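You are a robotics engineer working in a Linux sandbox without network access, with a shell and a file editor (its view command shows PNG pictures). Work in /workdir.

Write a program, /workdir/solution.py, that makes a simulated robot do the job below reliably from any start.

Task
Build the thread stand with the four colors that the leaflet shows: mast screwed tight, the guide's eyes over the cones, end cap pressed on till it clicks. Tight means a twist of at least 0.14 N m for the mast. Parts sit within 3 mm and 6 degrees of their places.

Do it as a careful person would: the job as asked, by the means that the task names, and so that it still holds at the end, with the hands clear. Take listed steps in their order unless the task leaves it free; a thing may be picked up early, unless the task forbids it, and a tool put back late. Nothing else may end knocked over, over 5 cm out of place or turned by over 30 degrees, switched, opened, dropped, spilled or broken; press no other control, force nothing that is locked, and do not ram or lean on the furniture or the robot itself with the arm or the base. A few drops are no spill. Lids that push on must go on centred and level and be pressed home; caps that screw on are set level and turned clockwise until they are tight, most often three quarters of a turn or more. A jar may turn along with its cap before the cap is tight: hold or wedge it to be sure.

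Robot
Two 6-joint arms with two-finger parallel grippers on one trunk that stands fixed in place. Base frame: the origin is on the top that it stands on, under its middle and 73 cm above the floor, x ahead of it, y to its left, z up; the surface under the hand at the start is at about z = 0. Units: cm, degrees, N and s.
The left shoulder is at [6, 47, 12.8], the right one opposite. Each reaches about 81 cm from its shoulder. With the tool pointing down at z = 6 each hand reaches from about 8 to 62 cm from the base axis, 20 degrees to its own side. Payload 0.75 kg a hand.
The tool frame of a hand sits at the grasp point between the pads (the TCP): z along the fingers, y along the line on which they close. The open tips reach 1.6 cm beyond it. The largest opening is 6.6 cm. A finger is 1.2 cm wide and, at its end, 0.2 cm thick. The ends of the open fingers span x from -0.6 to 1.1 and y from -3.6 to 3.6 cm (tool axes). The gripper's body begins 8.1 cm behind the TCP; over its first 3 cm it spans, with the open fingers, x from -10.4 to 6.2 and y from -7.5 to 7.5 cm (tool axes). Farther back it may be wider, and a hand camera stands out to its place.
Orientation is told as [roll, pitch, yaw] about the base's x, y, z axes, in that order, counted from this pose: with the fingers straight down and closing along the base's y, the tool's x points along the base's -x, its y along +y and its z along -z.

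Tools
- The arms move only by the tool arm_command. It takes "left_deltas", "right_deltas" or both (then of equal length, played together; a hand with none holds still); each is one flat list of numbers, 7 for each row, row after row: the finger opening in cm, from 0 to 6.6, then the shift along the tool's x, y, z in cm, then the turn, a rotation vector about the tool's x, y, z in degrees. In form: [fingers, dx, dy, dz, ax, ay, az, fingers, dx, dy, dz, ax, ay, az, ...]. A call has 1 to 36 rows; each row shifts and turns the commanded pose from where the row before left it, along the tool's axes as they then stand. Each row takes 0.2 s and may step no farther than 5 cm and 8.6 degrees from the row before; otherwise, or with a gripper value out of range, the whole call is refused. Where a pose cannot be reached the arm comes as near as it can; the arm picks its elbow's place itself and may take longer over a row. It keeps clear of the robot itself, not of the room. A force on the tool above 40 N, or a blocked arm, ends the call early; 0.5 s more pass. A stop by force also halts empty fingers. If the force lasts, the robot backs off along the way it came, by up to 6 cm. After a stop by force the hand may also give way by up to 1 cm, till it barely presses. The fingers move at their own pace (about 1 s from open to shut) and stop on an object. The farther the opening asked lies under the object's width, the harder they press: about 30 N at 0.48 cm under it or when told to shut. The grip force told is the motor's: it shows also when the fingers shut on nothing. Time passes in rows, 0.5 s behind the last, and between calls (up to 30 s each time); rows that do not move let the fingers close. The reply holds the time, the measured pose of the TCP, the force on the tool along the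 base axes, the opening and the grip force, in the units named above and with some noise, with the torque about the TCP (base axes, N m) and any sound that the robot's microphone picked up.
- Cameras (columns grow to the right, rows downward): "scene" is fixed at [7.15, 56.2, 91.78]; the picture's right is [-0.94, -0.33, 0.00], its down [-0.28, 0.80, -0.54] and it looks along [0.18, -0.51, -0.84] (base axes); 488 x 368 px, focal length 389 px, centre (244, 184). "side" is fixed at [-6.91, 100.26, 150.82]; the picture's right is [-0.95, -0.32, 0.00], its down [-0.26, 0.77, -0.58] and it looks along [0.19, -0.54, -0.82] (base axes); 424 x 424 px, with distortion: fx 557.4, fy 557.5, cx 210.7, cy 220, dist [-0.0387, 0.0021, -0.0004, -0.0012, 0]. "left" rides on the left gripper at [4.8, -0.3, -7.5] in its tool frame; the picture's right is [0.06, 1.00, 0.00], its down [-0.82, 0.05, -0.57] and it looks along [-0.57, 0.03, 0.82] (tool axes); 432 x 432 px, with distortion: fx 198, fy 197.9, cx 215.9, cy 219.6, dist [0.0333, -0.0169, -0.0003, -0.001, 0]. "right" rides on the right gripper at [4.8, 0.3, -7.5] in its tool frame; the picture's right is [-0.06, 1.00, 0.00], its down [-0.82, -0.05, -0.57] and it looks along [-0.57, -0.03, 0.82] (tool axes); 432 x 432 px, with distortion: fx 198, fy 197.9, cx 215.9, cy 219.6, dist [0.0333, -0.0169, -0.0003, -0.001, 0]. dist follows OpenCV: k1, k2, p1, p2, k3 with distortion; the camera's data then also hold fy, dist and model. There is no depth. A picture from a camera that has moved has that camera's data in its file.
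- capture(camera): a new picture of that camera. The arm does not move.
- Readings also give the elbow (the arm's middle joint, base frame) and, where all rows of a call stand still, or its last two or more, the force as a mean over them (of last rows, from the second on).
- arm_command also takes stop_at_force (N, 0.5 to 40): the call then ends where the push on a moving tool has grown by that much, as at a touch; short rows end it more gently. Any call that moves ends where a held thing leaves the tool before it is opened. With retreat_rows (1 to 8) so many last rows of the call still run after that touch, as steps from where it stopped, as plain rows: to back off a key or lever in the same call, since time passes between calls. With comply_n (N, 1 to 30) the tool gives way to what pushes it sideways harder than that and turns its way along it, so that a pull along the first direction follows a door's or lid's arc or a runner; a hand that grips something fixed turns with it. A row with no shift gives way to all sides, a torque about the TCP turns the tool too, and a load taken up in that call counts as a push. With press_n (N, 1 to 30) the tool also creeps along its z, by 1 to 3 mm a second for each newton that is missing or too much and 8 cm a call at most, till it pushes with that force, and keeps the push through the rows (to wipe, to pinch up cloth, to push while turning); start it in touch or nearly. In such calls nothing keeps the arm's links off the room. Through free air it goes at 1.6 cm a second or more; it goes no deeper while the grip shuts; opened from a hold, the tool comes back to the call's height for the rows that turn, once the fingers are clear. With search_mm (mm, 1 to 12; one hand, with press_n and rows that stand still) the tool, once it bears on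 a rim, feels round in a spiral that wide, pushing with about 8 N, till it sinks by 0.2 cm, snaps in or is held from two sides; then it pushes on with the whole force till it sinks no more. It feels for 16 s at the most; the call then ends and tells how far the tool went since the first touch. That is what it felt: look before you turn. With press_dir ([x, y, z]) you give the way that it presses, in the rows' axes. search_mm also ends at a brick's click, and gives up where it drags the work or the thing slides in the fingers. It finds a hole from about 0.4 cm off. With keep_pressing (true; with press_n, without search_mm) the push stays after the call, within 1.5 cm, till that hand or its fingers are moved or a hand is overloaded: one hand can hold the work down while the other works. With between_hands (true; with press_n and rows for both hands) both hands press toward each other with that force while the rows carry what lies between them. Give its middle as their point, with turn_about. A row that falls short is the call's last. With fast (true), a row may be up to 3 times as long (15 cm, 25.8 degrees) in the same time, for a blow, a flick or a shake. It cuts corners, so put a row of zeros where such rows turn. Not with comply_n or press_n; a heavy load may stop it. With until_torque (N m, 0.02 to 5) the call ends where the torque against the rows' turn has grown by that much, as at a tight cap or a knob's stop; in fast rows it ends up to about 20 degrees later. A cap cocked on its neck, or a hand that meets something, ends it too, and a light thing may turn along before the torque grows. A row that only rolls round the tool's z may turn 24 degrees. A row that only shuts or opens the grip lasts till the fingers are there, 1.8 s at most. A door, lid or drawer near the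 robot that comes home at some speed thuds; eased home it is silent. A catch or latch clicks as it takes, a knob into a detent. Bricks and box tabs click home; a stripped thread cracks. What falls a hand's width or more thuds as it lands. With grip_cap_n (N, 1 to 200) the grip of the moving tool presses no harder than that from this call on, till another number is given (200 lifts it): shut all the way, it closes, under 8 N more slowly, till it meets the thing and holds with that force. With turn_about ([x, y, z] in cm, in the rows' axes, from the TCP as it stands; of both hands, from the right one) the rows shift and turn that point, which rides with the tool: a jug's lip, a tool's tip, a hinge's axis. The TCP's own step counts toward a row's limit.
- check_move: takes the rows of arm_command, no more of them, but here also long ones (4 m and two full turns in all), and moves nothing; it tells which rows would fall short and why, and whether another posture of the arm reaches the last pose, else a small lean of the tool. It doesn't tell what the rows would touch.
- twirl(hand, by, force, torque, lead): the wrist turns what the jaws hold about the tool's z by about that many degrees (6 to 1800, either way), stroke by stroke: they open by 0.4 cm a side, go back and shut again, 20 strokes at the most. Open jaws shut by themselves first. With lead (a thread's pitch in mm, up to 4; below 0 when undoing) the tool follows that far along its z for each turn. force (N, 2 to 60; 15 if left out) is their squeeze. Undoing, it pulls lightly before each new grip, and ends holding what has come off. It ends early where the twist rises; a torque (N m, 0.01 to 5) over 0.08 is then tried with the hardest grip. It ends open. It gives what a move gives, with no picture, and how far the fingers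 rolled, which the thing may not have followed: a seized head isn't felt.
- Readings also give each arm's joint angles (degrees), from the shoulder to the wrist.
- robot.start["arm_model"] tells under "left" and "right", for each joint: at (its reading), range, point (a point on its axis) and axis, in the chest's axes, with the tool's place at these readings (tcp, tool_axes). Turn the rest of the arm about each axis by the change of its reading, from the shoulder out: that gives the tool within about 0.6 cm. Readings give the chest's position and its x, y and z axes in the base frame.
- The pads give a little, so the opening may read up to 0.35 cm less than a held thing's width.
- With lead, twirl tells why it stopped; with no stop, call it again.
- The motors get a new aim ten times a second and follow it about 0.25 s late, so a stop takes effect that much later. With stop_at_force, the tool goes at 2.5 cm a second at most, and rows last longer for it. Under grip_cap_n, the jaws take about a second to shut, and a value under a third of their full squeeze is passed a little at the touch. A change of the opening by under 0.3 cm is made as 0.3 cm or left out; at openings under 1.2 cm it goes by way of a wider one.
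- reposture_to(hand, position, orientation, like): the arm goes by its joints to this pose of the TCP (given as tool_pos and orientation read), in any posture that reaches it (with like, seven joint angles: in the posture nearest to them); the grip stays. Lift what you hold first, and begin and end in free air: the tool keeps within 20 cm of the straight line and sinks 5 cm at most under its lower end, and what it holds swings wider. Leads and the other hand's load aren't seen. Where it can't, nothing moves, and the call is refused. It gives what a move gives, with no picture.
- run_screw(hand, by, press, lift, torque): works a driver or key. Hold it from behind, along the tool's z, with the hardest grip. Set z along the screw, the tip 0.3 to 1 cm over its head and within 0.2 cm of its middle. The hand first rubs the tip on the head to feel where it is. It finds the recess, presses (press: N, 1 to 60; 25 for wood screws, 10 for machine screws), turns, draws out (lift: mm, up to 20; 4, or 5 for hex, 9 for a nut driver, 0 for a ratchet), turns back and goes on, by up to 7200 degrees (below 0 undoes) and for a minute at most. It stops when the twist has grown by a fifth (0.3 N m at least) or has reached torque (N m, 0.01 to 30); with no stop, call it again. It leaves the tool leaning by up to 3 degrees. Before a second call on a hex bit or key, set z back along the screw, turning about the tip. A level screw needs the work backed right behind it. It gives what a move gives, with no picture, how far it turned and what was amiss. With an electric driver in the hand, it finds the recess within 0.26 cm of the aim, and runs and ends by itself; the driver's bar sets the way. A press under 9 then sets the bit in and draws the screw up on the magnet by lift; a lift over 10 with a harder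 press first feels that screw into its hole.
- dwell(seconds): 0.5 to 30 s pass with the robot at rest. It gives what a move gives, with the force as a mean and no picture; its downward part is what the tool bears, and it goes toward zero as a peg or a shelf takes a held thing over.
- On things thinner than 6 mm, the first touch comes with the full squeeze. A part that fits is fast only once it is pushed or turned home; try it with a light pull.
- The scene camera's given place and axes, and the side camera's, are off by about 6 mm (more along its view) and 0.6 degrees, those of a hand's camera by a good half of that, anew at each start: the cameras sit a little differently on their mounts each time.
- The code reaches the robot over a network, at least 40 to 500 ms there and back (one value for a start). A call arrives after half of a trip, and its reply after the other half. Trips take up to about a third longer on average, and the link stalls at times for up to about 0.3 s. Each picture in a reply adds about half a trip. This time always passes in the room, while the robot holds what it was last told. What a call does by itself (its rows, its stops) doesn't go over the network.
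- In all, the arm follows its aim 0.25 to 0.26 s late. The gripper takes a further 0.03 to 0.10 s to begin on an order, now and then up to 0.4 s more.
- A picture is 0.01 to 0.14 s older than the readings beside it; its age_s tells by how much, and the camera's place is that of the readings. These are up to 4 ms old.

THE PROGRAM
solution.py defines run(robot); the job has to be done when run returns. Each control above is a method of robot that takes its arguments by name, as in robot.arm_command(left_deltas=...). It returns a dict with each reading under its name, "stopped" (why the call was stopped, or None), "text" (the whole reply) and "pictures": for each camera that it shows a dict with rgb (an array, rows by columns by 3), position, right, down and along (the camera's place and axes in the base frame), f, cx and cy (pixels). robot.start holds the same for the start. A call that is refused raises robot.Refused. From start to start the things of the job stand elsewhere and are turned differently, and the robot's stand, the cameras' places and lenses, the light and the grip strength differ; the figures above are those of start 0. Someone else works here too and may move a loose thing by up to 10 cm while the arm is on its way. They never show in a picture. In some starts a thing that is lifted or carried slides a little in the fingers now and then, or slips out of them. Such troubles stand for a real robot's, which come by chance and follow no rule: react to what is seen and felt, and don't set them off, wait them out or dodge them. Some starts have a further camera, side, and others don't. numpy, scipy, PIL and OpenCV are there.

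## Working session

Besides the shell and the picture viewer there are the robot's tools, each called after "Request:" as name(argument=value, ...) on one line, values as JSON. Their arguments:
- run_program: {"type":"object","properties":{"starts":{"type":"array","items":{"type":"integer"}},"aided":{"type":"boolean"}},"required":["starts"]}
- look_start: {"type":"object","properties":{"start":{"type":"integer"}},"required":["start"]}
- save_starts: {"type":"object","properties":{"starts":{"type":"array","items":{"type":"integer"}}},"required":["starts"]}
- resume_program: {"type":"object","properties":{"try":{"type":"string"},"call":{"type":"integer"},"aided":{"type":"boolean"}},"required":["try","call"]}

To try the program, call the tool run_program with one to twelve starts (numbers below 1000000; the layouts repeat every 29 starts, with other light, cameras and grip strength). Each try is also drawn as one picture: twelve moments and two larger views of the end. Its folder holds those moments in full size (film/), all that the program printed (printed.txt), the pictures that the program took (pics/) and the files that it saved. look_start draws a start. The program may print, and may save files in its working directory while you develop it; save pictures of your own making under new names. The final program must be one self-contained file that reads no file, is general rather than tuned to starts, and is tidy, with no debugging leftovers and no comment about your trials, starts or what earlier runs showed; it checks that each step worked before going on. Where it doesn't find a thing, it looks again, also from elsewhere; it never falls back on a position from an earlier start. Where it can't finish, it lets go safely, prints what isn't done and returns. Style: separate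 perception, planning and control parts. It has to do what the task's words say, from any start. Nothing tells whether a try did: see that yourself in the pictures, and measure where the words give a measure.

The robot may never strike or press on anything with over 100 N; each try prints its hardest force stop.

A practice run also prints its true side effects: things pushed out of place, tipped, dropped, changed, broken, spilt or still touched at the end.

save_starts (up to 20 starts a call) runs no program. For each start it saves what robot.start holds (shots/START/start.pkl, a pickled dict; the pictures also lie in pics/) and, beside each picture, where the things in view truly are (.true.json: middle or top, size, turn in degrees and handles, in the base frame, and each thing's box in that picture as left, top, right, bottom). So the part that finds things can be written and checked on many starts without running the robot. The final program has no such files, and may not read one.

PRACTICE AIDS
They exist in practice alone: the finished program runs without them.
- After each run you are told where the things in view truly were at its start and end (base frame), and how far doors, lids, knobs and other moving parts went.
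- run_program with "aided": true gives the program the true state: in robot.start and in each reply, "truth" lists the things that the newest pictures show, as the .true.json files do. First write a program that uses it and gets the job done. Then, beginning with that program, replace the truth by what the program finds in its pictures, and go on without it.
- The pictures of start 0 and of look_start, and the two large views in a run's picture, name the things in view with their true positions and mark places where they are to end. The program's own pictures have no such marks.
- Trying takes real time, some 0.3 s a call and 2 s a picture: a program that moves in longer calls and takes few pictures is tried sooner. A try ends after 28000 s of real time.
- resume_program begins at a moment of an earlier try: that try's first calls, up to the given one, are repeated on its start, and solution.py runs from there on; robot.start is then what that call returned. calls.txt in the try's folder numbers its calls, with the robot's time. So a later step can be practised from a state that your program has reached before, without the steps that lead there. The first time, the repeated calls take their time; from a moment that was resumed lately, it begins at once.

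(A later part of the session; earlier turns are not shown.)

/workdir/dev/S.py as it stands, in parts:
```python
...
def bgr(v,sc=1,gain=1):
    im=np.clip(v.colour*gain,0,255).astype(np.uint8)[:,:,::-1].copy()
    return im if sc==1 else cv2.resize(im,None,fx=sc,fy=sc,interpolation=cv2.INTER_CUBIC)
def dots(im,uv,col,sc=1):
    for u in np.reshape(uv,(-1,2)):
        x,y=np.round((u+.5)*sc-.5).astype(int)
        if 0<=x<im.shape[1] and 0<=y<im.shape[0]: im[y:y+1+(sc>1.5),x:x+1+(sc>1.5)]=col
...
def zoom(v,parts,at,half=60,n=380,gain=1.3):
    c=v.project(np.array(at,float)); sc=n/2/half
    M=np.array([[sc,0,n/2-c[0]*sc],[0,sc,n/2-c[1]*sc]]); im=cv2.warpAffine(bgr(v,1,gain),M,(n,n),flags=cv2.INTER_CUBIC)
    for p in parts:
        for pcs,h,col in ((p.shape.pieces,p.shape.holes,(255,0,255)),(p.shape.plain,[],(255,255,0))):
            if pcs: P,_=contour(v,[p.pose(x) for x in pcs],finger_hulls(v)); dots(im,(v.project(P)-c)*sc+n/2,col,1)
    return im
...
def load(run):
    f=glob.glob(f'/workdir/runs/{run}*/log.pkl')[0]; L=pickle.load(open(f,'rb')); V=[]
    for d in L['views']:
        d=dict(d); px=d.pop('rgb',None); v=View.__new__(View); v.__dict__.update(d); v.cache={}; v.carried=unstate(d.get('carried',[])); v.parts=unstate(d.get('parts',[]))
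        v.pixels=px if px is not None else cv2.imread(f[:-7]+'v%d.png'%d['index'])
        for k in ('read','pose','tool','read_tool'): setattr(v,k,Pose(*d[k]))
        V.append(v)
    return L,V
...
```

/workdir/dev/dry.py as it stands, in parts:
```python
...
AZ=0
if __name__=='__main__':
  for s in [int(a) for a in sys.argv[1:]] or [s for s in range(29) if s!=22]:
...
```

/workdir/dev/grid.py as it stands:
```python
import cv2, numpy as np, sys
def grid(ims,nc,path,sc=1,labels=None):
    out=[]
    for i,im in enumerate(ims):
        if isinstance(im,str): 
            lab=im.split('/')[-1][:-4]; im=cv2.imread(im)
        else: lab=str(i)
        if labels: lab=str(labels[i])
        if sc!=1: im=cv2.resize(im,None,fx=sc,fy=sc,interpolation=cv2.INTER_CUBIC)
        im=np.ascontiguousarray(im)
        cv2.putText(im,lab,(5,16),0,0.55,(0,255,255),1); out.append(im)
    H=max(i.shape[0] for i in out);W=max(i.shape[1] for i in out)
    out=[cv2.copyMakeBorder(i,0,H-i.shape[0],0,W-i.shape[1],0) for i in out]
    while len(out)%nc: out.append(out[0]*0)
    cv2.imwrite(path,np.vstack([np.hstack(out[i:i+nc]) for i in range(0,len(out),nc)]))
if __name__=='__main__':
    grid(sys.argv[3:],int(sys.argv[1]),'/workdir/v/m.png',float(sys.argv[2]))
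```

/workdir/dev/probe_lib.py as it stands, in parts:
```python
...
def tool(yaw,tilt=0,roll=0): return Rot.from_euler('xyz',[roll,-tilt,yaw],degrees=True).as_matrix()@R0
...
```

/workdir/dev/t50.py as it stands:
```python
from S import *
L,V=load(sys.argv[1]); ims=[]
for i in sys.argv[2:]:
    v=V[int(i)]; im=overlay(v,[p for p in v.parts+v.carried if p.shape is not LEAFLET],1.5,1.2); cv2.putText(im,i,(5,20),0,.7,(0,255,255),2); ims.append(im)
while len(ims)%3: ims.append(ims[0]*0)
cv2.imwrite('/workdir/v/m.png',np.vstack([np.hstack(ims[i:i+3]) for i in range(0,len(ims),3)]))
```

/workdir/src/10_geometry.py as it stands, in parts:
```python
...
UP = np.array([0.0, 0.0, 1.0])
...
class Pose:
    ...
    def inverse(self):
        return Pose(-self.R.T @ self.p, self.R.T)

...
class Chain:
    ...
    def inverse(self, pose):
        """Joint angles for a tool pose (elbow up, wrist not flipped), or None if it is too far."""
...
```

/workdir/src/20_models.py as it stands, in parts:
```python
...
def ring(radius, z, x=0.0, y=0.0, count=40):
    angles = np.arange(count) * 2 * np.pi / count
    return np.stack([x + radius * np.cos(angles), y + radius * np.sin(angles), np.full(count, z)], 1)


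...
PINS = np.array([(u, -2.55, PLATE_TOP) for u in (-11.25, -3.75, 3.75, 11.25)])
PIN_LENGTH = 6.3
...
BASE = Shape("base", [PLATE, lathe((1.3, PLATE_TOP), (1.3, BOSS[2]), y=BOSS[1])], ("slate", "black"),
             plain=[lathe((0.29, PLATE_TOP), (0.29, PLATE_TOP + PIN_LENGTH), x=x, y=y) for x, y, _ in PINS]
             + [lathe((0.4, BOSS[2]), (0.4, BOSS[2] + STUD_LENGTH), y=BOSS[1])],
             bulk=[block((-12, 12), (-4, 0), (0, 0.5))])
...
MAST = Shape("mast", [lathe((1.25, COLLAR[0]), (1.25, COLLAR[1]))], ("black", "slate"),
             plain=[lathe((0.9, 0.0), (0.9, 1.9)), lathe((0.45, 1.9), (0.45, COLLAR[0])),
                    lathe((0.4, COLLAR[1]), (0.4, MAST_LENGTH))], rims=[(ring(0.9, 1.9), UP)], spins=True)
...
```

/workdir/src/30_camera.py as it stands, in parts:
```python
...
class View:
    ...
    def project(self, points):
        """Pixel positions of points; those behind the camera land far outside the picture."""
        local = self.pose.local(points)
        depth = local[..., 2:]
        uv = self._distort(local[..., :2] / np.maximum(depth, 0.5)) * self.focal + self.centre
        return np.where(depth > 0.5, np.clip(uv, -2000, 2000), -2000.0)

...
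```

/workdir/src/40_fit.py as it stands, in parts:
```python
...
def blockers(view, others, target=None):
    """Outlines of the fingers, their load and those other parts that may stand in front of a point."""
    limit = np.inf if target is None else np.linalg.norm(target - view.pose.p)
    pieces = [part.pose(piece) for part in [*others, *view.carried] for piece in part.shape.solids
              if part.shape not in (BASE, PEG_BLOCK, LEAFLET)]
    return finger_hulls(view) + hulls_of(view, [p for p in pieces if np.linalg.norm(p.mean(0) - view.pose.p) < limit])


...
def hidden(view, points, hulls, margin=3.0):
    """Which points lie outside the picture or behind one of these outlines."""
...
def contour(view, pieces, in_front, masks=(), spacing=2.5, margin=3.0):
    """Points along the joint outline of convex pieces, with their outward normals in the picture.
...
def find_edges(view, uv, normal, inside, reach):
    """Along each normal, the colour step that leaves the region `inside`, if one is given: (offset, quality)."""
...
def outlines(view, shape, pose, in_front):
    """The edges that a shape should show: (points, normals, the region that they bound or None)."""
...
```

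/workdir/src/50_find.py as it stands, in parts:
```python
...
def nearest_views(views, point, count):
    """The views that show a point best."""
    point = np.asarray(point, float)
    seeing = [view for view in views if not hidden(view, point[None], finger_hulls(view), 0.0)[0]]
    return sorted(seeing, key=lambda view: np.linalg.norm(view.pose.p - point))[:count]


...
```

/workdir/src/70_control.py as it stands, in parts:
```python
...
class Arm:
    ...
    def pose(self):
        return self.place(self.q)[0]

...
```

```bash
cd /workdir && awk '/^STEP 8/{f=1} f' runs/029_start0/note.txt | grep -v "^   [a-z]" | cut -c1-190 | sed -n 71,130p; cd dev && python3 t50.py 029_start0 87 90 91 92 && python3 -c "
import cv2; im=cv2.imread('/workdir/v/m.png'); print(im.shape)"
```

```text
  #367 481.3s {'grip_cap_n': 12} l n2 [15.98, 2.33, 22.73] [-2.0, 0.1, 82.9] F[-1.2, 5.4, -1.7] T[-0.21, 0.01, -0.04] g0.00/19 
TROUBLE the fingers did not close on the mast as they should ['outer', 'persist', 'do', 'outer', 'screw']
  #368 482.2s {'grip_cap_n': 200} l n1 [15.98, 2.33, 22.72] [-2.0, 0.1, 82.9] F[-1.0, 4.0, -1.0] T[-0.18, -0.01, -0.01] g0.00/18 r n1 [25.07, -35.93, 33.58] [1.4, -3.5, 21.7] F[0.2, 0.1, -0.
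  #369 483.2s  l n2 [15.9, 2.38, 22.72] [-1.8, 0.0, 82.9] F[-1.1, 2.7, -3.4] T[-0.22, -0.11, 0.01] g0.00/19 
  #370 484.5s  l n2 [15.92, 2.41, 22.75] [-1.9, -0.1, 82.9] F[-1.8, 3.8, -3.3] T[-0.19, 0.03, 0.0] g1.99/0 
  #371 486.3s  l n6 [15.62, 2.33, 28.97] [-2.0, 0.1, 82.5] F[-1.7, 9.5, -6.5] T[-0.21, 0.0, -0.02] g1.99/0 
SURVEY 0
  #372 490.6s  l n18 [24.74, 35.66, 33.42] [-3.7, -1.5, -18.0] F[3.3, -2.1, 4.4] T[0.15, 0.14, 0.02] g1.99/0 
 travelled left [-0.15  0.14  0.43]
  #373 492.9s  l n8 [27.22, 16.73, 31.49] [-3.1, 0.9, -32.6] F[-2.9, 5.0, -3.7] T[-0.07, 0.01, 0.0] g6.54/0 
 travelled left [ 0.25 -0.1  -0.56]
  #374 495.2s  r n8 [27.54, -15.93, 31.37] [1.7, -0.7, 37.1] F[-3.6, -4.9, -5.3] T[-0.11, 0.16, 0.02] g6.54/0 
 travelled right [ 0.31  0.34 -0.57]
  #375 496.1s  l n1 [26.78, 16.94, 32.3] [-3.7, -0.1, -32.5] F[1.6, -1.9, -2.9] T[-0.08, -0.15, 0.0] g6.54/0 r n1 [27.31, -16.25, 32.14] [2.0, -2.1, 37.0] F[4.9, 6.6, 4.7] T[-0.04, 0.09, 0.0
  #378 499.1s  l n9 [31.36, 18.71, 31.62] [-2.2, 9.6, -78.6] F[-5.8, 6.1, -5.9] T[-0.2, -0.08, -0.03] g6.54/0 r n9 [31.31, -18.32, 31.64] [-0.3, 10.1, 82.3] F[-6.0, -7.2, -6.6] T[0.12, -0.13
  #381 505.5s  l n26 [29.76, 23.83, 32.41] [1.8, 3.0, 102.3] F[4.7, -5.4, 5.0] T[0.03, 0.03, -0.03] g6.54/0 r n26 [30.2, -23.36, 32.18] [0.6, 2.8, -98.4] F[5.1, 6.0, 4.4] T[-0.1, 0.03, -0.02
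  #384 509.4s  l n14 [25.87, 21.88, 31.84] [-2.9, -12.0, 13.1] F[3.9, -5.1, 4.1] T[0.13, 0.21, 0.02] g6.54/0 r n14 [26.31, -17.26, 31.57] [1.4, -14.6, -7.8] F[1.0, 3.6, 3.1] T[-0.1, 0.15, -0
  #387 512.1s  l n7 [35.16, 31.61, 31.85] [-2.6, 6.6, -17.8] F[-6.1, 2.5, -4.6] T[-0.03, -0.18, 0.05] g6.54/0 r n7 [35.45, -27.58, 32.03] [1.6, 4.7, 22.2] F[-6.4, -3.5, -6.7] T[0.06, -0.19, 
  #390 516.5s  l n16 [36.02, 39.63, 33.36] [-1.6, 8.5, 82.2] F[6.4, -1.0, 5.1] T[0.12, 0.22, -0.01] g6.54/0 r n16 [36.53, -35.54, 33.28] [2.9, 6.2, -78.1] F[7.4, 2.3, 5.8] T[-0.14, 0.13, 0.0
  #393 519.5s  l n9 [30.19, 48.69, 33.26] [-2.9, 9.8, 32.3] F[5.7, 0.2, 3.6] T[0.02, -0.2, 0.01] g6.54/0 r n9 [30.67, -44.81, 33.22] [2.2, 8.5, -28.0] F[6.2, -0.5, 3.7] T[0.06, -0.15, -0.01]
  #396 523.9s  l n16 [38.51, 51.74, 31.67] [-0.4, -15.3, -67.3] F[-3.4, -0.8, -1.6] T[0.02, 0.23, 0.01] g6.54/0 r n16 [39.04, -47.96, 31.57] [-1.9, -13.0, 71.7] F[-4.4, 1.1, -3.5] T[-0.02, 0
 refit base v93 3 p[20.39  3.85  0.58] t5.0/-173 y110.0 moved [-0.02 -0.02 -0.07] 0.98/248 
 refit peg block v101 6 p[26.79 41.76  0.86] t0.0/88 y179.6 moved [ 0.05 -0.02 -0.02] 0.95/347 
 refit red cone v100 7 p[ 25.37 -28.49   0.87] t0.0/169 y0.0 moved [-0.01 -0.   -0.01] 0.97/547 
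 refit thread guide v95 6 p[45.55  1.88  0.91] t0.0/137 y-90.3 moved [ 0.02 -0.04  0.01] 0.75/486 0.78/510 
 refit end cap v107 7 p[33.49 43.81  0.91] t0.0/-110 y0.0 moved [ 0.06 -0.06  0.  ] 0.99/138 
STOCK 15 board [34.05  1.97 -0.31] 
SEATED mast p[0.33 0.29 0.28] t4.3/-115 y6.4
SCREW
  #399 528.2s  r n10 [25.33, -35.63, 33.48] [1.2, -3.3, 22.1] F[4.5, 2.7, 4.2] T[0.1, -0.14, 0.07] g6.54/0 
 travelled right [-0.2  -0.17  0.45]
  #400 533.7s  l n20 [15.98, 2.01, 29.62] [-2.4, 0.0, -71.7] F[-0.9, 5.4, -2.3] T[0.2, 0.05, -0.05] g4.55/0 
 travelled left [-0.05 -0.16  0.12]
 refit base v109 1 p[20.4   3.9   0.61] t5.0/-172 y110.1 moved [0.01 0.05 0.03] 0.95/92 
 refit mast v109 1 p[16.2   2.78  3.86] t1.2/-123 y116.6 moved [0. 0. 0.] 0.48/27 0.44/27 FAILED
TROUBLE the mast is not where it was ['outer', 'persist', 'do', 'outer', 'screw']
  #402 534.9s {'grip_cap_n': 200} l n1 [15.99, 1.99, 29.62] [-2.4, 0.0, -71.7] F[-0.6, 3.9, -0.3] T[0.17, 0.09, -0.01] g4.55/0 r n1 [25.25, -35.7, 33.43] [1.2, -3.0, 21.9] F[3.7, 1.5, 1.9] T
  #403 536.9s  l n7 [15.78, 2.23, 35.97] [-3.4, -12.4, -71.2] F[-1.3, 1.9, -4.4] T[-0.2, -0.03, -0.04] g4.55/0 
SURVEY 1
  #404 540.2s  l n13 [24.83, 35.64, 33.42] [-3.5, -1.1, -17.8] F[2.4, -1.5, 4.4] T[0.11, 0.15, -0.02] g4.55/0 
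 travelled left [-0.05  0.11  0.43]
  #405 542.5s  l n8 [30.25, 16.6, 31.26] [-3.5, 0.6, -32.8] F[-5.0, 6.2, -4.9] T[-0.03, 0.07, -0.01] g6.54/0 
 travelled left [ 0.22 -0.25 -0.81]
  #406 544.8s  r n8 [30.35, -16.07, 31.27] [1.9, -0.8, 36.8] F[-4.3, -5.5, -4.8] T[-0.01, 0.07, 0.08] g6.54/0 
 travelled right [ 0.07  0.21 -0.66]
  #407 545.7s  l n1 [30.0, 17.03, 32.28] [-3.1, -0.1, -32.8] F[0.7, -0.5, -2.2] T[-0.17, -0.08, -0.03] g6.54/0 r n1 [30.43, -16.22, 32.02] [1.4, -2.0, 37.1] F[0.3, 0.7, -3.1] T[0.21, -0.03, 
  #410 548.7s  l n9 [34.21, 18.79, 31.65] [-2.0, 9.8, -78.0] F[-6.5, 6.2, -6.5] T[-0.22, -0.08, -0.04] g6.54/0 r n9 [34.48, -18.3, 31.81] [-0.5, 9.7, 82.2] F[-6.7, -7.3, -8.0] T[0.14, -0.06,
  #413 555.0s  l n26 [32.85, 23.99, 32.34] [1.6, 3.4, 101.8] F[6.9, -4.5, 5.8] T[0.2, 0.12, -0.03] g6.54/0 r n26 [33.34, -23.53, 32.27] [0.7, 2.7, -98.0] F[6.6, 4.9, 5.2] T[-0.17, 0.11, 0.02
  #416 559.0s  l n14 [28.87, 21.85, 31.92] [-3.0, -12.3, 13.3] F[3.7, -5.9, 5.6] T[0.09, 0.1, -0.01] g6.54/0 r n14 [29.15, -17.36, 31.91] [1.7, -15.1, -8.0] F[4.5, 6.9, 5.2] T[-0.07, 0.13, -
  #419 561.6s  l n7 [38.17, 31.72, 31.62] [-2.8, 6.6, -18.0] F[-5.4, 1.2, -5.2] T[0.01, -0.18, 0.08] g6.54/0 r n7 [38.67, -27.4, 31.72] [1.2, 5.0, 21.8] F[-7.9, -4.2, -6.4] T[0.02, -0.16, -0
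  #422 566.0s  l n16 [39.03, 39.72, 33.44] [-1.6, 8.4, 82.0] F[7.4, -1.9, 5.2] T[0.11, 0.18, -0.02] g6.54/0 r n16 [39.54, -35.58, 33.14] [2.5, 6.2, -77.6] F[8.3, 2.6, 5.5] T[-0.11, 0.16, 0.0
  #425 569.0s  l n9 [33.25, 48.66, 33.12] [-2.9, 10.1, 32.2] F[6.5, 0.1, 3.6] T[0.0, -0.19, 0.08] g6.54/0 r n9 [33.78, -44.76, 33.08] [2.2, 8.4, -28.4] F[6.5, 0.8, 3.1] T[-0.05, -0.18, -0.04
  #428 573.5s  l n16 [41.44, 51.93, 31.94] [-0.4, -15.4, -67.1] F[-6.4, -1.6, -4.7] T[0.0, 0.14, 0.01] g6.54/0 r n16 [42.02, -47.97, 31.78] [-1.8, -13.2, 71.9] F[-5.1, 1.7, -4.5] T[-0.01, 0.
 refit base v110 2 p[20.39  3.86  0.56] t5.1/-173 y110.0 moved [-0.01 -0.04 -0.04] 0.98/227 
 refit peg block v118 6 p[26.79 41.78  0.84] t0.0/90 y179.7 moved [ 0.    0.02 -0.02] 0.94/348 
 refit red cone v117 7 p[ 25.38 -28.5    0.86] t0.1/170 y0.0 moved [ 0.01 -0.01 -0.01] 0.98/490 
 refit thread guide v112 6 p[45.55  1.89  0.91] t0.0/172 y-90.3 moved [0.   0.01 0.01] 0.81/516 
 refit end cap v124 7 p[33.5  43.83  0.91] t0.0/-107 y0.0 moved [ 0.    0.02 -0.  ] 0.99/146 
STOCK 15 board [34.05  1.97 -0.31] 
SEATED mast p[0.33 0.29 0.28] t4.3/-115 y6.4
(1296, 1944, 3)
```

View /workdir/v/m.png

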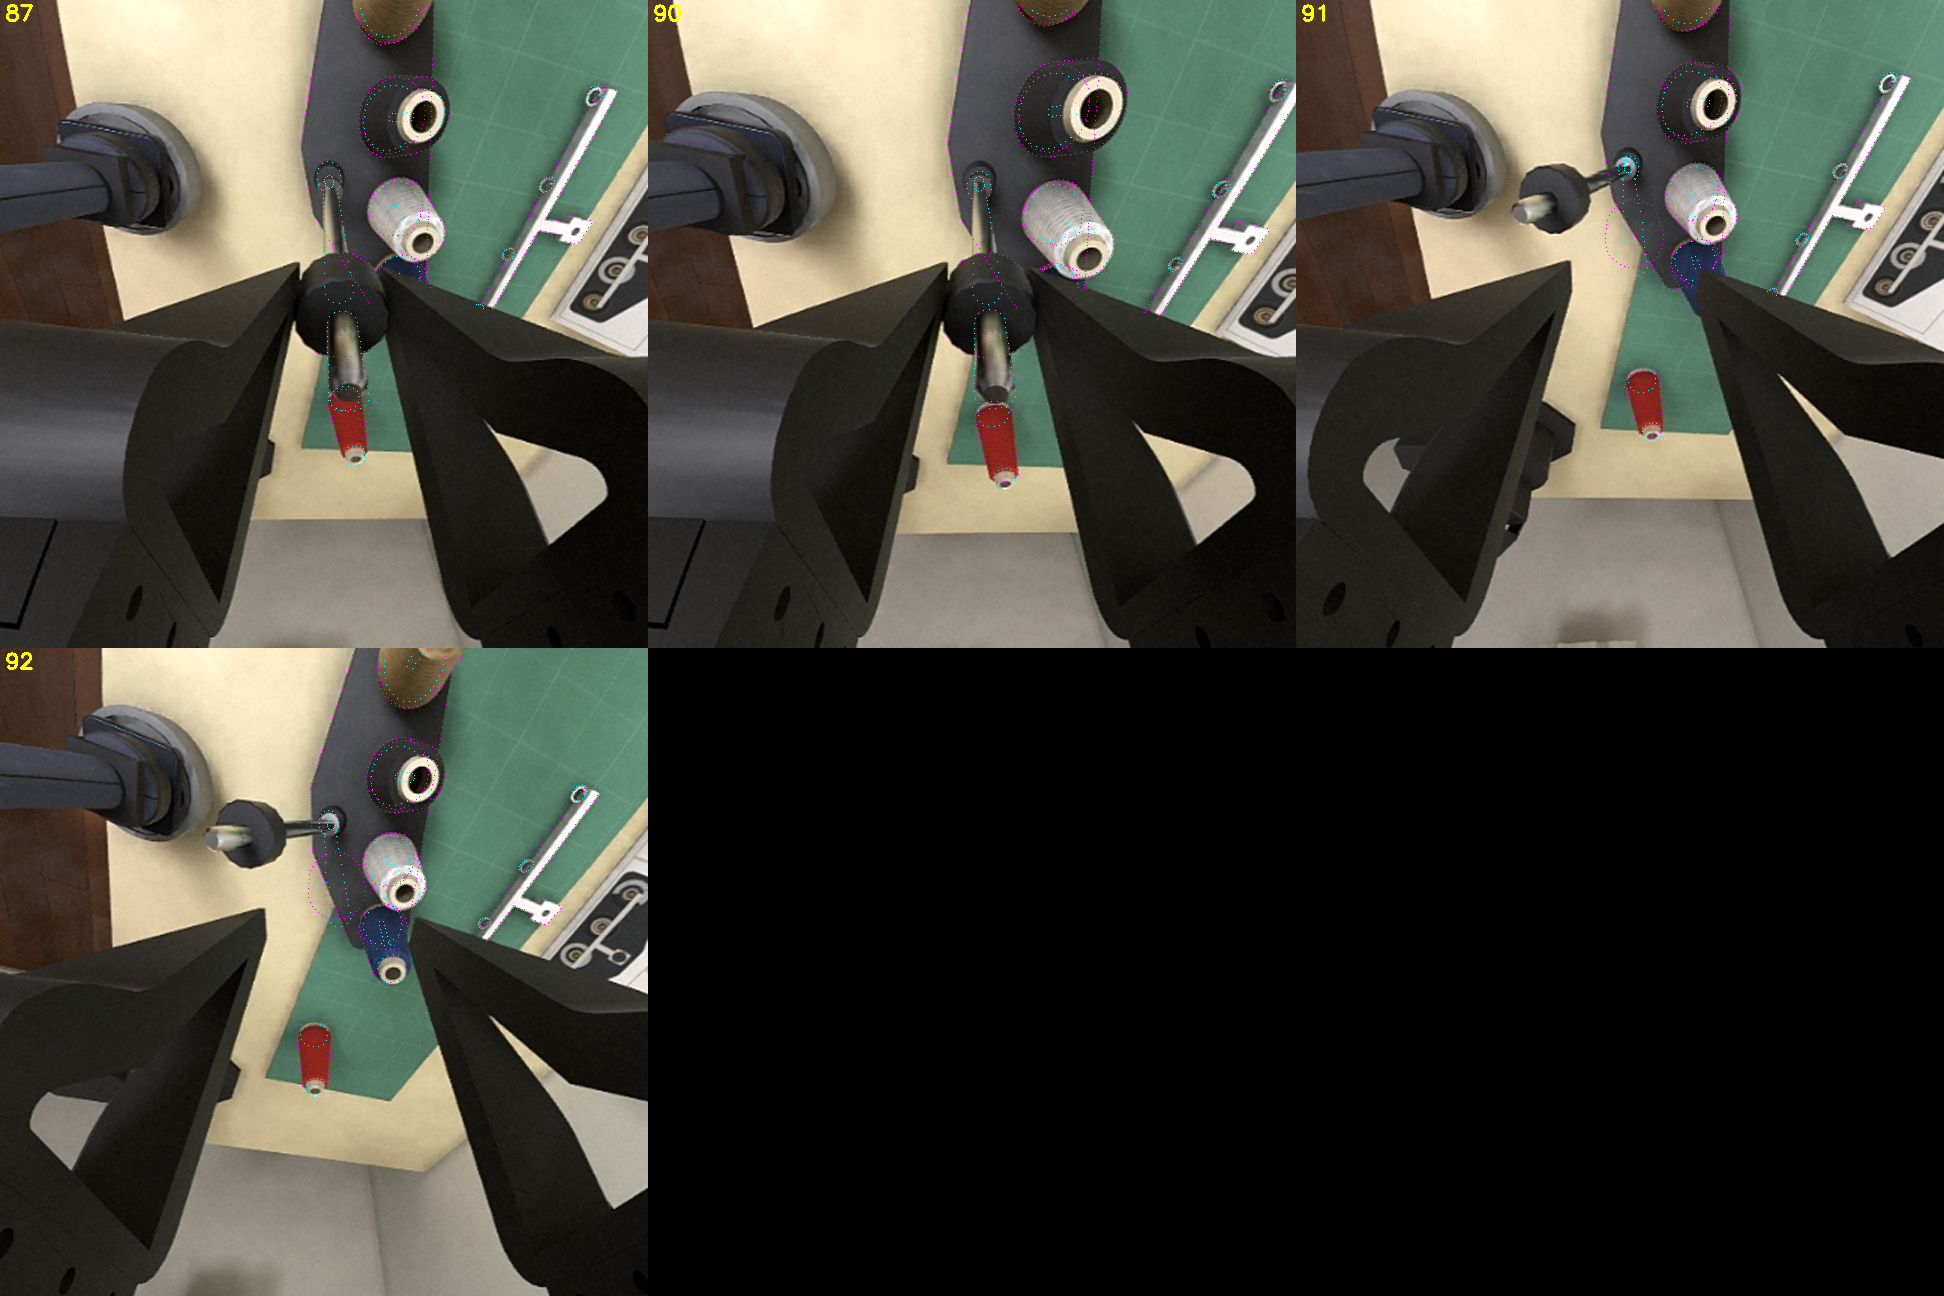

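```bash
cd /workdir/dev && cat > t60.py <<'E'
from S import *
ims=[]
for run,idx in (('029_start0',(86,87,88,89,90)),('029_start12',None),('029_start3',None)):
    L,V=load(run)
    vs=[v for v in V if v.carried and v.carried[0].shape is MAST][:5]
    row=[]
    for v in vs:
        c=v.carried[0]; ip=v.tool.inverse()@c.pose
        print(run,v.index,'foot in tool',ip.p, 'collar',ip(UP*19))
        im=zoom(v,[],c.pose(UP*1.9),22,300,1.6); cc=v.project(c.pose(UP*1.9)); dots(im,(v.project(c.pose(ring(.9,1.9,count=16)))-cc)*300/44+150,(0,255,0),1); cv2.putText(im,str(v.index),(5,20),0,.7,(0,255,255),2); row.append(im)
    while len(row)<5: row.append(row[0]*0)
    ims.append(np.hstack(row))
cv2.imwrite('/workdir/v/m.png',np.vstack(ims))
E
python3 t60.py
```

```text
029_start0 86 foot in tool [-0.19  0.05 19.56] collar [0.11 0.05 0.56]
029_start0 87 foot in tool [ 0.75 -0.07 19.69] collar [0.05 0.03 0.7 ]
029_start0 88 foot in tool [ 0.06  0.09 19.59] collar [ 0.11 -0.    0.6 ]
029_start0 89 foot in tool [ 0.06  0.15 19.59] collar [0.09 0.04 0.59]
029_start0 90 foot in tool [ 0.12  0.18 19.57] collar [0.13 0.03 0.58]
029_start12 61 foot in tool [ 4.77  0.12 19.01] collar [ 0.18 -0.03  0.57]
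029_start12 62 foot in tool [ 4.82  0.06 18.97] collar [ 0.1  -0.08  0.57]
029_start12 63 foot in tool [ 4.94 -0.01 19.13] collar [ 0.27 -0.01  0.71]
029_start3 67 foot in tool [ 6.81  0.05 18.23] collar [ 0.16 -0.06  0.43]
029_start3 68 foot in tool [ 6.84  0.04 18.22] collar [ 0.16 -0.06  0.43]
029_start3 69 foot in tool [ 6.55 -0.04 18.33] collar [ 0.17 -0.1   0.44]
029_start3 70 foot in tool [ 6.72 -0.06 18.25] collar [ 0.18 -0.09  0.42]
```

View /workdir/v/m.png

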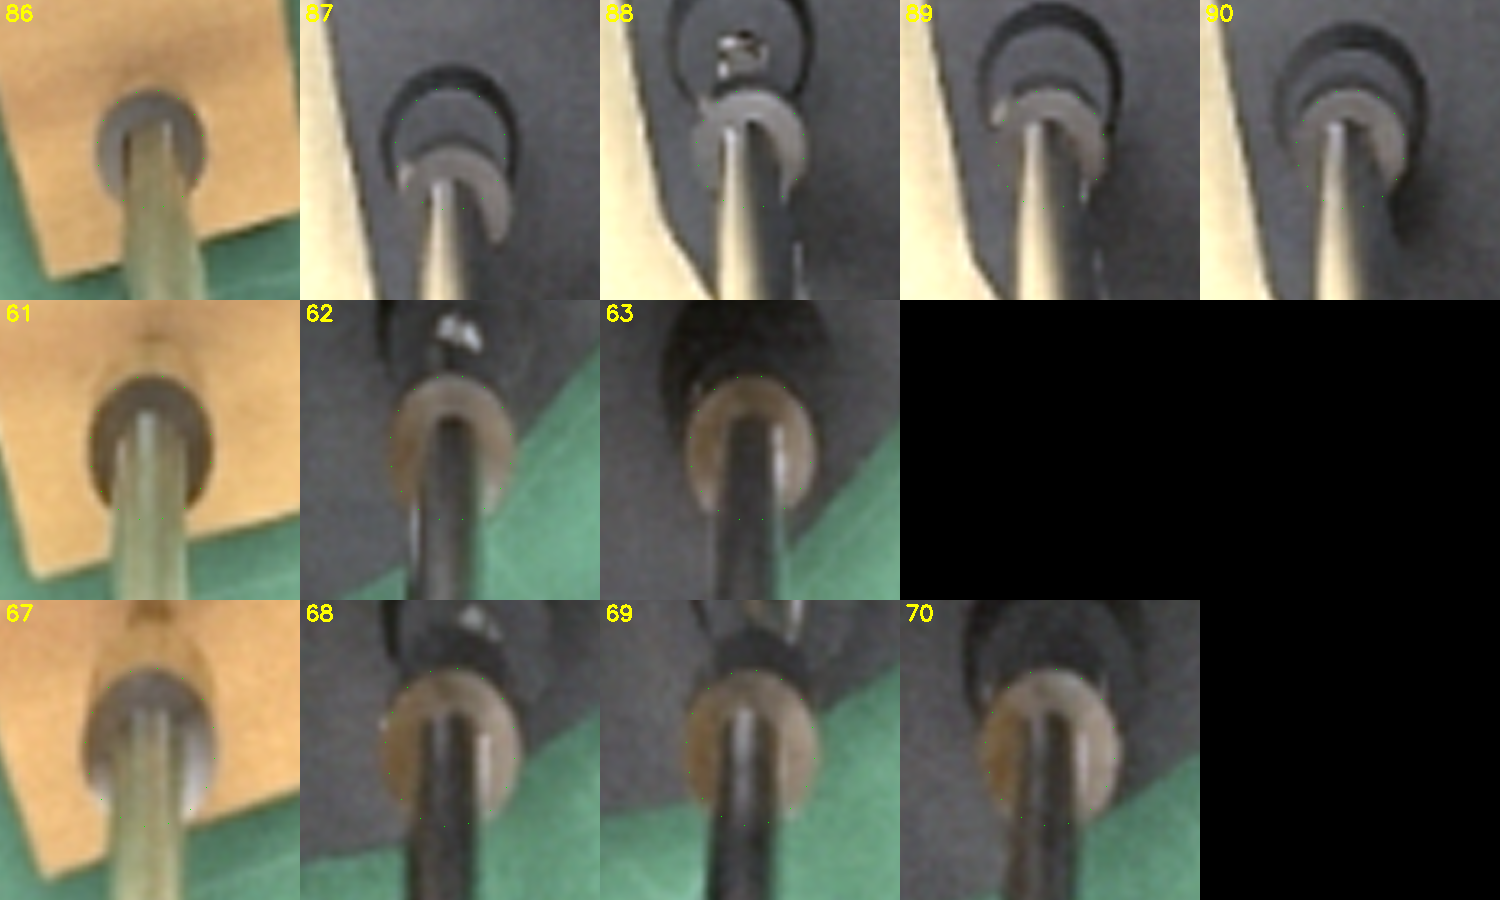

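```bash
cd /workdir && awk '/^STEP 1 /{exit} /^STEP 0/{f=1} f' runs/029_start0/note.txt | grep -v "^   [a-z]\|^  #\|load v\|travelled" | cut -c1-170 | head -50; for s in 0 12 3 21; do echo; grep -h "refit base" runs/029_start$s/note.txt | awk '{for(i=1;i<=NF;i++) if($i~/^[01]\.[0-9]+\/[0-9]+$/){printf "%s:%s ",$3,$i;break}}'; done
```

```text
STEP 0 cone holder MB 266
PICK cone holder left lean 10 p[34.46 23.96  0.92] t0.0/-39 y-0.0 q [ 39.   7. 121.  -0.  42.   0.]
 refit cone holder v18 1 p[34.48 23.95  0.92] t0.0/-118 y-0.0 moved [ 0.02 -0.01 -0.01] 0.97/114 
 settled 1 [-0.07  0.1  -0.14]
INSERT left q [ 73.  42.  61. -12.  70.  50.]
 refit base v20 1 p[20.52  3.92  0.61] t4.7/-177 y109.4 moved [0.05 0.02 0.05] 0.97/32 
FEEL False off [0.02 0.03] h [ 0.13  0.12  0.12  0.14  0.01 -0.01 -0.  ] side [0.18 0.16 0.16 0.06 0.04 0.02 0.12] Fz 1.9
 refit base v21 1 p[20.52  3.92  0.61] t4.7/-177 y109.4 moved [0. 0. 0.] 0.96/23 0.95/21 FAILED
 refit base v22 1 p[20.52  3.92  0.61] t4.7/-177 y109.4 moved [0. 0. 0.] 0.96/23 0.96/23 FAILED
 refit base v23 1 p[20.52  3.92  0.61] t4.7/-177 y109.4 moved [0. 0. 0.] 0.92/23 0.91/21 FAILED
 refit base v24 1 p[20.65  3.7   0.61] t4.7/-176 y109.6 moved [ 0.14 -0.22  0.01] 0.89/33 
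AIMED [-0.04 -0.04  0.  ]
FEEL False off [0.07 0.03] h [0.85 0.39 0.12 0.12 0.06 0.07] side [0.07 0.1  0.14 0.08 0.08 0.1 ] Fz 5.4
 refit base v25 1 p[20.65  3.7   0.61] t4.7/-176 y109.6 moved [0. 0. 0.] 0.90/18 0.94/17 FAILED
 refit base v26 1 p[20.65  3.7   0.61] t4.7/-176 y109.6 moved [0. 0. 0.] 0.95/20 0.89/17 FAILED
 refit base v27 1 p[20.65  3.7   0.61] t4.7/-176 y109.6 moved [0. 0. 0.] 0.91/21 0.95/20 FAILED
 refit base v28 1 p[20.67  3.67  0.61] t4.7/-177 y109.6 moved [ 0.02 -0.03  0.  ] 0.85/29 
AIMED [-0.12 -0.08  0.  ]
FEEL False off [-0.02  0.03] h [0.95 0.65 0.34 0.16 0.08 0.08 0.07] side [0.04 0.04 0.07 0.04 0.04 0.03 0.03] Fz 8.5
 refit base v29 1 p[20.67  3.67  0.61] t4.7/-177 y109.6 moved [0. 0. 0.] 0.89/17 0.96/24 FAILED
 refit base v30 1 p[20.5   3.91  0.64] t4.7/-177 y109.6 moved [-0.16  0.24  0.03] 0.96/25 
AIMED [ 0.12 -0.16  0.  ]
FEEL False off [-0.02  0.08] h [0.77 0.29 0.07 0.05 0.04] side [0.08 0.08 0.08 0.09 0.03] Fz 4.1
 refit base v31 1 p[20.5   3.91  0.64] t4.7/-177 y109.6 moved [0. 0. 0.] 0.95/18 0.94/17 FAILED
 refit base v32 1 p[20.48  3.93  0.67] t4.7/-177 y109.6 moved [-0.03  0.02  0.03] 0.97/29 
AIMED [-0.04  0.2   0.  ]
FEEL False off [-0.11 -0.04] h [ 0.6   0.42 -0.01  0.   -0.02 -0.03 -0.02] side [0.11 0.05 0.12 0.14 0.11 0.06 0.07] Fz 1.5
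 refit base v33 1 p[20.48  3.93  0.67] t4.7/-177 y109.6 moved [0. 0. 0.] 0.95/18 0.95/19 FAILED
 refit base v34 1 p[20.48  3.92  0.69] t4.7/-177 y109.6 moved [ 0.01 -0.    0.01] 0.96/25 
AIMED [0.16 0.2  0.  ]
FEEL False off [0.03 0.09] h [0.68 0.55 0.34 0.21 0.1  0.06 0.08 0.07] side [0.16 0.05 0.07 0.13 0.12 0.09 0.01 0.15] Fz 10.4
 refit base v35 1 p[20.48  3.92  0.69] t4.7/-177 y109.6 moved [0. 0. 0.] 0.96/23 0.96/27 FAILED
 refit base v36 1 p[20.47  3.94  0.69] t4.7/-177 y109.7 moved [-0.02  0.01  0.01] 0.97/28 
AIMED [-0.04 -0.24  0.  ]
FEEL False off [0.03 0.06] h [ 0.73  0.23  0.16  0.01 -0.08 -0.12 -0.16] side [0.24 0.23 0.09 0.07 0.06 0.06 0.07] Fz 4.8
 refit base v37 1 p[20.47  3.94  0.69] t4.7/-177 y109.7 moved [0. 0. 0.] 0.96/23 0.96/26 FAILED
 refit base v38 1 p[20.44  3.94  0.71] t4.7/-177 y109.7 moved [-0.03  0.01  0.02] 0.96/26 
AIMED [0.28 0.   0.  ]
INSERT left q [ 66.  37.  69.  10.  61. -56.]
 refit base v39 1 p[20.44  3.94  0.71] t4.7/-177 y109.7 moved [0. 0. 0.] 0.91/21 0.92/24 FAILED
 refit base v40 1 p[20.44  3.94  0.71] t4.7/-177 y109.7 moved [0. 0. 0.] 0.95/19 0.91/21 FAILED
 refit base v41 1 p[20.48  3.95  0.69] t4.7/-177 y109.6 moved [ 0.04  0.01 -0.02] 0.97/30 
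FEEL True off [-0.09  0.01] h [ 0.51  0.2   0.13 -0.14 -0.23 -0.68] side [0.23 0.03 0.04 0.05 0.09 0.13] Fz 0.0
LOWER True [ 0.09 -0.02  0.06] F [-0.3  1.   3.8]
 refit cone holder v43 1 p[26.46 -5.94  2.78] t5.0/179 y-80.1 moved [-0.05 -0.14  0.03] 0.86/101 
 refit base v43 1 p[20.48  3.95  0.69] t4.7/-177 y109.6 moved [0. 0. 0.] 0.67/16 0.69/18 FAILED
SEATED cone holder p[-0.12  0.09  0.04] t0.4/23 y170.4

v20:0.97/32 v21:0.96/23 v22:0.96/23 v23:0.92/23 v24:0.89/33 v25:0.90/18 v26:0.95/20 v27:0.91/21 v28:0.85/29 v29:0.89/17 v30:0.96/25 v31:0.95/18 v32:0.97/29 v33:0.95/18 v34:0.96/25 v35:0.96/23 v36:0.97/28 v37:0.96/23 v38:0.96/26 v39:0.91/21 v40:0.95/19 v41:0.97/30 v43:0.67/16 v46:0.98/59 v47:0.96/49 v49:0.99/75 v52:0.99/107 v54:0.99/144 v57:0.99/137 v59:0.97/181 v62:0.94/98 v64:0.96/142 v67:0.98/108 v69:0.99/122 v72:0.98/42 v73:0.98/40 v75:0.98/46 v82:0.97/69 v84:0.98/104 v87:0.99/84 v88:0.99/71 v89:0.99/76 v91:0.95/84 v92:0.96/87 v93:0.98/248 v109:0.95/92 v110:0.98/227 v126:0.96/91 v127:0.99/411 v143:0.96/92 v144:0.96/245 v160:0.96/92 v161:0.98/217 v177:0.96/95 
v20:0.95/92 v22:0.98/142 v25:0.98/122 v27:0.98/125 v30:0.98/98 v32:0.98/97 v35:0.96/25 v37:0.94/30 v40:0.84/42 v41:0.87/41 v43:0.73/60 v46:0.99/103 v47:0.99/98 v49:0.99/105 v52:0.98/149 v54:0.99/161 v57:0.97/73 v59:0.99/112 v62:0.97/66 v64:0.99/94 v65:0.99/77 v66:0.99/77 v73:0.98/40 v75:0.98/60 v81:0.88/14 v83:0.97/28 
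v20:0.89/119 v22:0.96/154 v25:0.97/133 v27:0.97/138 v30:0.97/119 v32:0.97/110 v35:0.96/23 v36:0.95/20 v37:0.96/22 v38:0.95/37 v40:0.85/23 v43:0.74/23 v44:0.76/26 v46:0.76/28 v49:0.96/79 v51:0.98/88 v58:0.99/104 v60:0.99/111 v63:0.97/70 v65:0.98/99 v68:0.98/53 v69:0.98/51 v71:0.98/51 v72:0.96/81 v73:0.99/91 v76:0.00/0 v77:0.00/0 v79:0.98/59 v92:0.94/85 v94:0.95/90 
v24:0.99/714 v36:0.96/93 v38:0.99/154 v41:0.97/106 v43:0.98/120 v46:0.89/85 v48:0.97/76 v55:0.90/87 v57:0.99/173 v60:0.65/20 v61:0.83/25 v63:0.67/29 v66:0.99/135 v68:0.99/135 v71:0.97/116 v72:0.99/137 v74:0.99/155 v77:0.96/66 v79:0.97/115 v82:0.99/389 v90:1.00/359 v98:0.94/394 v106:0.99/390 v114:1.00/359 
```

```bash
cd /workdir/dev && cat > t61.py <<'E'
from S import *
def marked(v,p,others,sc=1.15,gain=1.3):
    im=bgr(v,sc,gain)
    for P,nr,ins in outlines(v,p.shape,p.pose,blockers(v,others,None)):
        uv=v.project(P); off,q=find_edges(v,uv,nr,ins,2); ok=(abs(off)<1)&(q>.3)
        for m,col in ((ok,(0,255,0)),(~ok&(q>.3),(0,0,255)),(q<=.3,(255,0,255))):
            for u in uv[m]: cv2.circle(im,tuple(np.round((u+.5)*sc-.5).astype(int)),1,col,-1)
    P,n=contour(v,[p.pose(x) for x in p.shape.plain],blockers(v,others,None),(),4); dots(im,v.project(P),(255,255,0),sc)
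    return im
if __name__=='__main__':
  ims=[]
  for a in sys.argv[1:]:
    run,idx=a.split(':'); L,V=load(run)
    for i in map(int,idx.split(',')):
        v=V[i]; p=[p for p in v.parts if p.shape is BASE][0]; im=marked(v,p,[q for q in v.parts if q is not p]); cv2.putText(im,str(i),(5,20),0,.7,(0,255,255),2); ims.append(im)
  while len(ims)%3: ims.append(ims[0]*0)
  cv2.imwrite('/workdir/v/m.png',np.vstack([np.hstack(ims[i:i+3]) for i in range(0,len(ims),3)]))
E
python3 t61.py 029_start0:20,21,24 029_start3:35,43 029_start12:35
```

```text
(no output)
```

View /workdir/v/m.png

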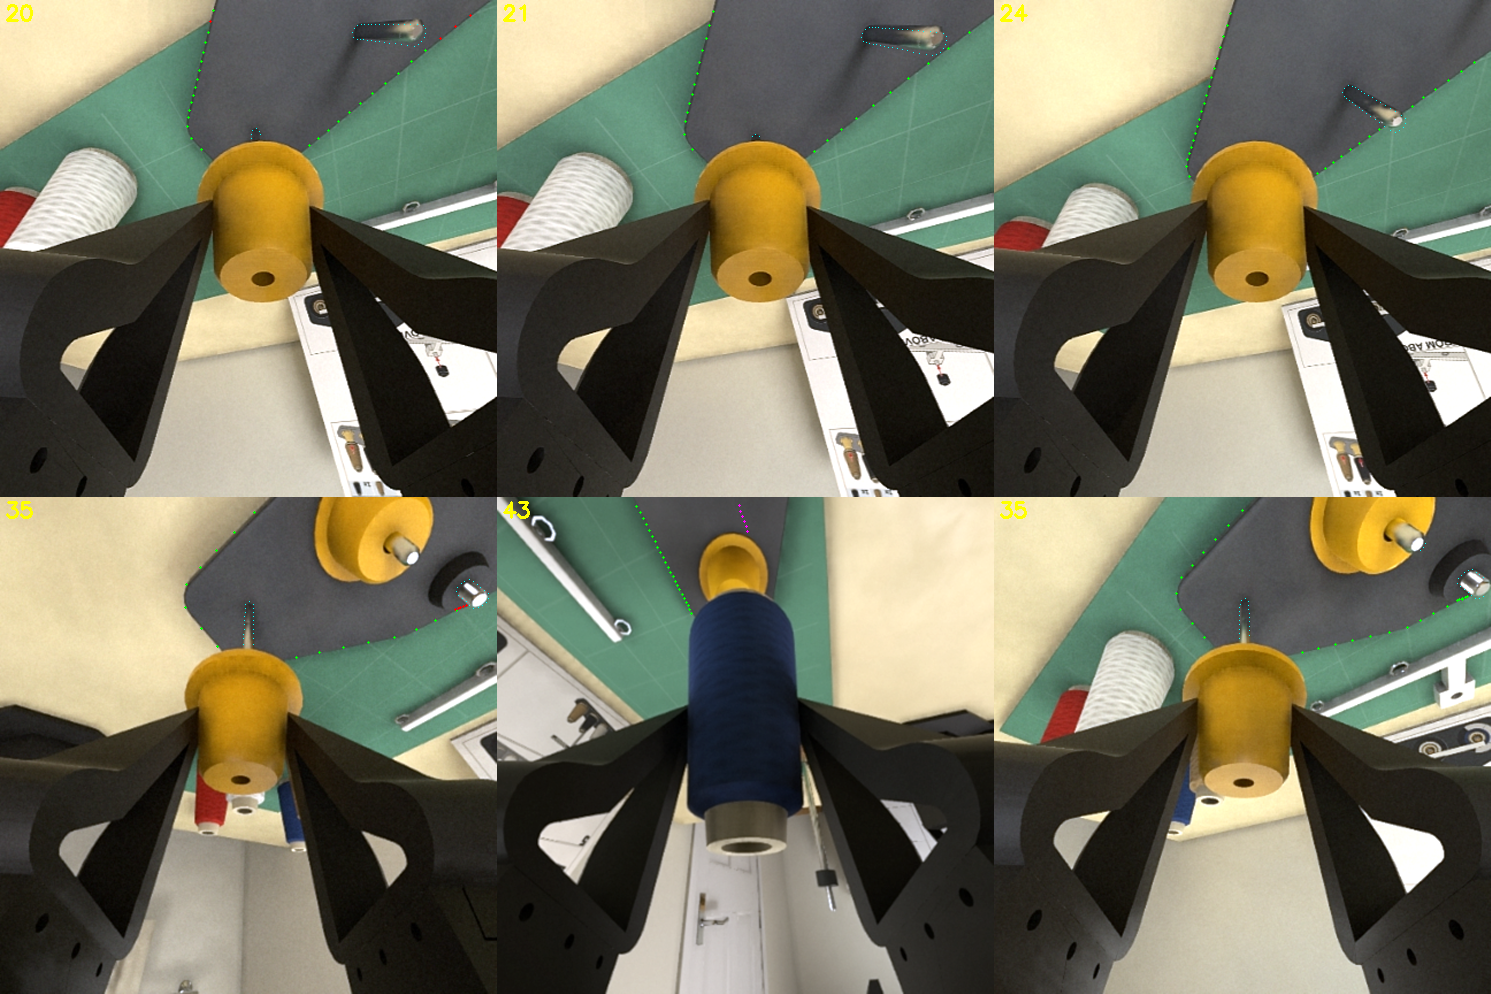

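```bash
cd /workdir/dev && cat > t62.py <<'E'
from S import *
rows=[]
for run in ('029_start0','029_start12','029_start3','029_start21','028_start9'):
    L,V=load(run); v0=[v for v in V if v.parts and any(p.shape is BASE for p in v.parts)][0]; b=[p for p in v0.parts if p.shape is BASE][0]
    row=[]
    vs=nearest_views(V[:18],b.middle,5)+[v for v in V[18:45] if any(p.shape is BASE for p in v.parts) and v.carried][1:]
    for v in vs:
        bb=([p for p in v.parts if p.shape is BASE] or [b])[0]
        for k in (v.index%4,(v.index+1)%4,(v.index+2)%4):
            at=bb.pose(PINS[k]+UP*PIN_LENGTH)
            if hidden(v,at[None],blockers(v,[]),8)[0] or len(row)>=10: continue
            h=10 if v.index<18 else 20
            im=zoom(v,[],at,h,150,1.2); cc=v.project(at); dots(im,(v.project(at+ring(.29,0,count=16))-cc)*75/h+75,(0,255,0),1); cv2.putText(im,str(v.index),(5,15),0,.5,(0,255,255),1); row.append(im); break
    while len(row)<10: row.append(row[0]*0)
    rows.append(np.hstack(row))
cv2.imwrite('/workdir/v/m.png',np.vstack(rows))
E
python3 t62.py; python3 - <<'E'
import json,glob
for s in (0,2,6,7,10,15,17,26):
    for f in glob.glob(f'/workdir/shots/{s}/pics/*scene*.true.json')+glob.glob(f'/workdir/shots/{s}/*scene*.true.json'):
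        T=json.load(open(f)); T=T if isinstance(T,list) else T.get('things',T)
        for t in T:
            if t['name'] in('cone stand base','green work board'): print(s,{k:v for k,v in t.items() if k not in('box','name')})
        break
E
```

```text
0 {'centre': [20.6, 3.8, 4.6], 'size': [30.0, 11.8, 7.8], 'yaw': 110.0, 'tilt': 6, 'foot_top_z': [-0.1, 9.3]}
0 {'centre': [34.5, 2.0, 0.5], 'size': [90.0, 27.0, 0.9], 'yaw': -90.0, 'tilt': 0, 'foot_top_z': [0.0, 0.9]}
2 {'centre': [23.3, 13.2, 4.6], 'size': [30.0, 11.8, 7.8], 'yaw': -57.0, 'tilt': 3, 'foot_top_z': [0.0, 9.3]}
2 {'centre': [34.5, 12.0, 0.5], 'size': [90.0, 27.0, 0.9], 'yaw': -90.0, 'tilt': 0, 'foot_top_z': [0.0, 0.9]}
6 {'centre': [22.4, 1.9, 4.6], 'size': [30.0, 11.8, 7.8], 'yaw': -123.0, 'tilt': 4, 'foot_top_z': [-0.1, 9.3]}
6 {'centre': [34.5, 2.0, 0.5], 'size': [90.0, 27.0, 0.9], 'yaw': -90.0, 'tilt': 0, 'foot_top_z': [0.0, 0.9]}
7 {'centre': [23.4, -0.5, 4.6], 'size': [30.0, 11.8, 7.8], 'yaw': 130.0, 'tilt': 2, 'foot_top_z': [0.2, 8.9]}
7 {'centre': [35.0, 1.7, 0.5], 'size': [90.0, 27.0, 0.9], 'yaw': -89.0, 'tilt': 0, 'foot_top_z': [0.0, 0.9]}
10 {'centre': [23.0, 0.4, 4.6], 'size': [30.0, 11.8, 7.8], 'yaw': 123.0, 'tilt': 2, 'foot_top_z': [0.2, 9.0]}
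10 {'centre': [34.5, 2.0, 0.5], 'size': [90.0, 27.0, 0.9], 'yaw': -90.0, 'tilt': 0, 'foot_top_z': [0.0, 0.9]}
15 {'centre': [23.1, 10.9, 4.7], 'size': [30.0, 11.8, 7.8], 'yaw': -118.0, 'tilt': 4, 'foot_top_z': [-0.1, 9.5]}
15 {'centre': [34.5, 12.0, 0.5], 'size': [90.0, 27.0, 0.9], 'yaw': -90.0, 'tilt': 0, 'foot_top_z': [0.0, 0.9]}
17 {'centre': [20.3, 0.8, 4.4], 'size': [30.0, 11.8, 7.8], 'yaw': 56.0, 'tilt': 4, 'foot_top_z': [-0.4, 9.2]}
17 {'centre': [35.1, 2.3, 0.5], 'size': [90.0, 27.0, 0.9], 'yaw': -90.0, 'tilt': 0, 'foot_top_z': [0.0, 0.9]}
26 {'centre': [23.7, 8.7, 4.7], 'size': [30.0, 11.8, 7.8], 'yaw': 115.0, 'tilt': 3, 'foot_top_z': [0.4, 9.1]}
26 {'centre': [34.5, 7.0, 0.5], 'size': [90.0, 27.0, 0.9], 'yaw': -90.0, 'tilt': 0, 'foot_top_z': [0.0, 0.9]}Traceback (most recent call last):
  File "/workdir/dev/t62.py", line 4, in <module>
    L,V=load(run); v0=[v for v in V if v.parts and any(p.shape is BASE for p in v.parts)][0]; b=[p for p in v0.parts if p.shape is BASE][0]
        ~~~~^^^^^
  File "/workdir/dev/S.py", line 46, in load
    f=glob.glob(f'/workdir/runs/{run}*/log.pkl')[0]; L=pickle.load(open(f,'rb')); V=[]
      ~~~~~~~~~~~~~~~~~~~~~~~~~~~~~~~~~~~~~~~~~~^^^
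IndexError: list index out of range
```

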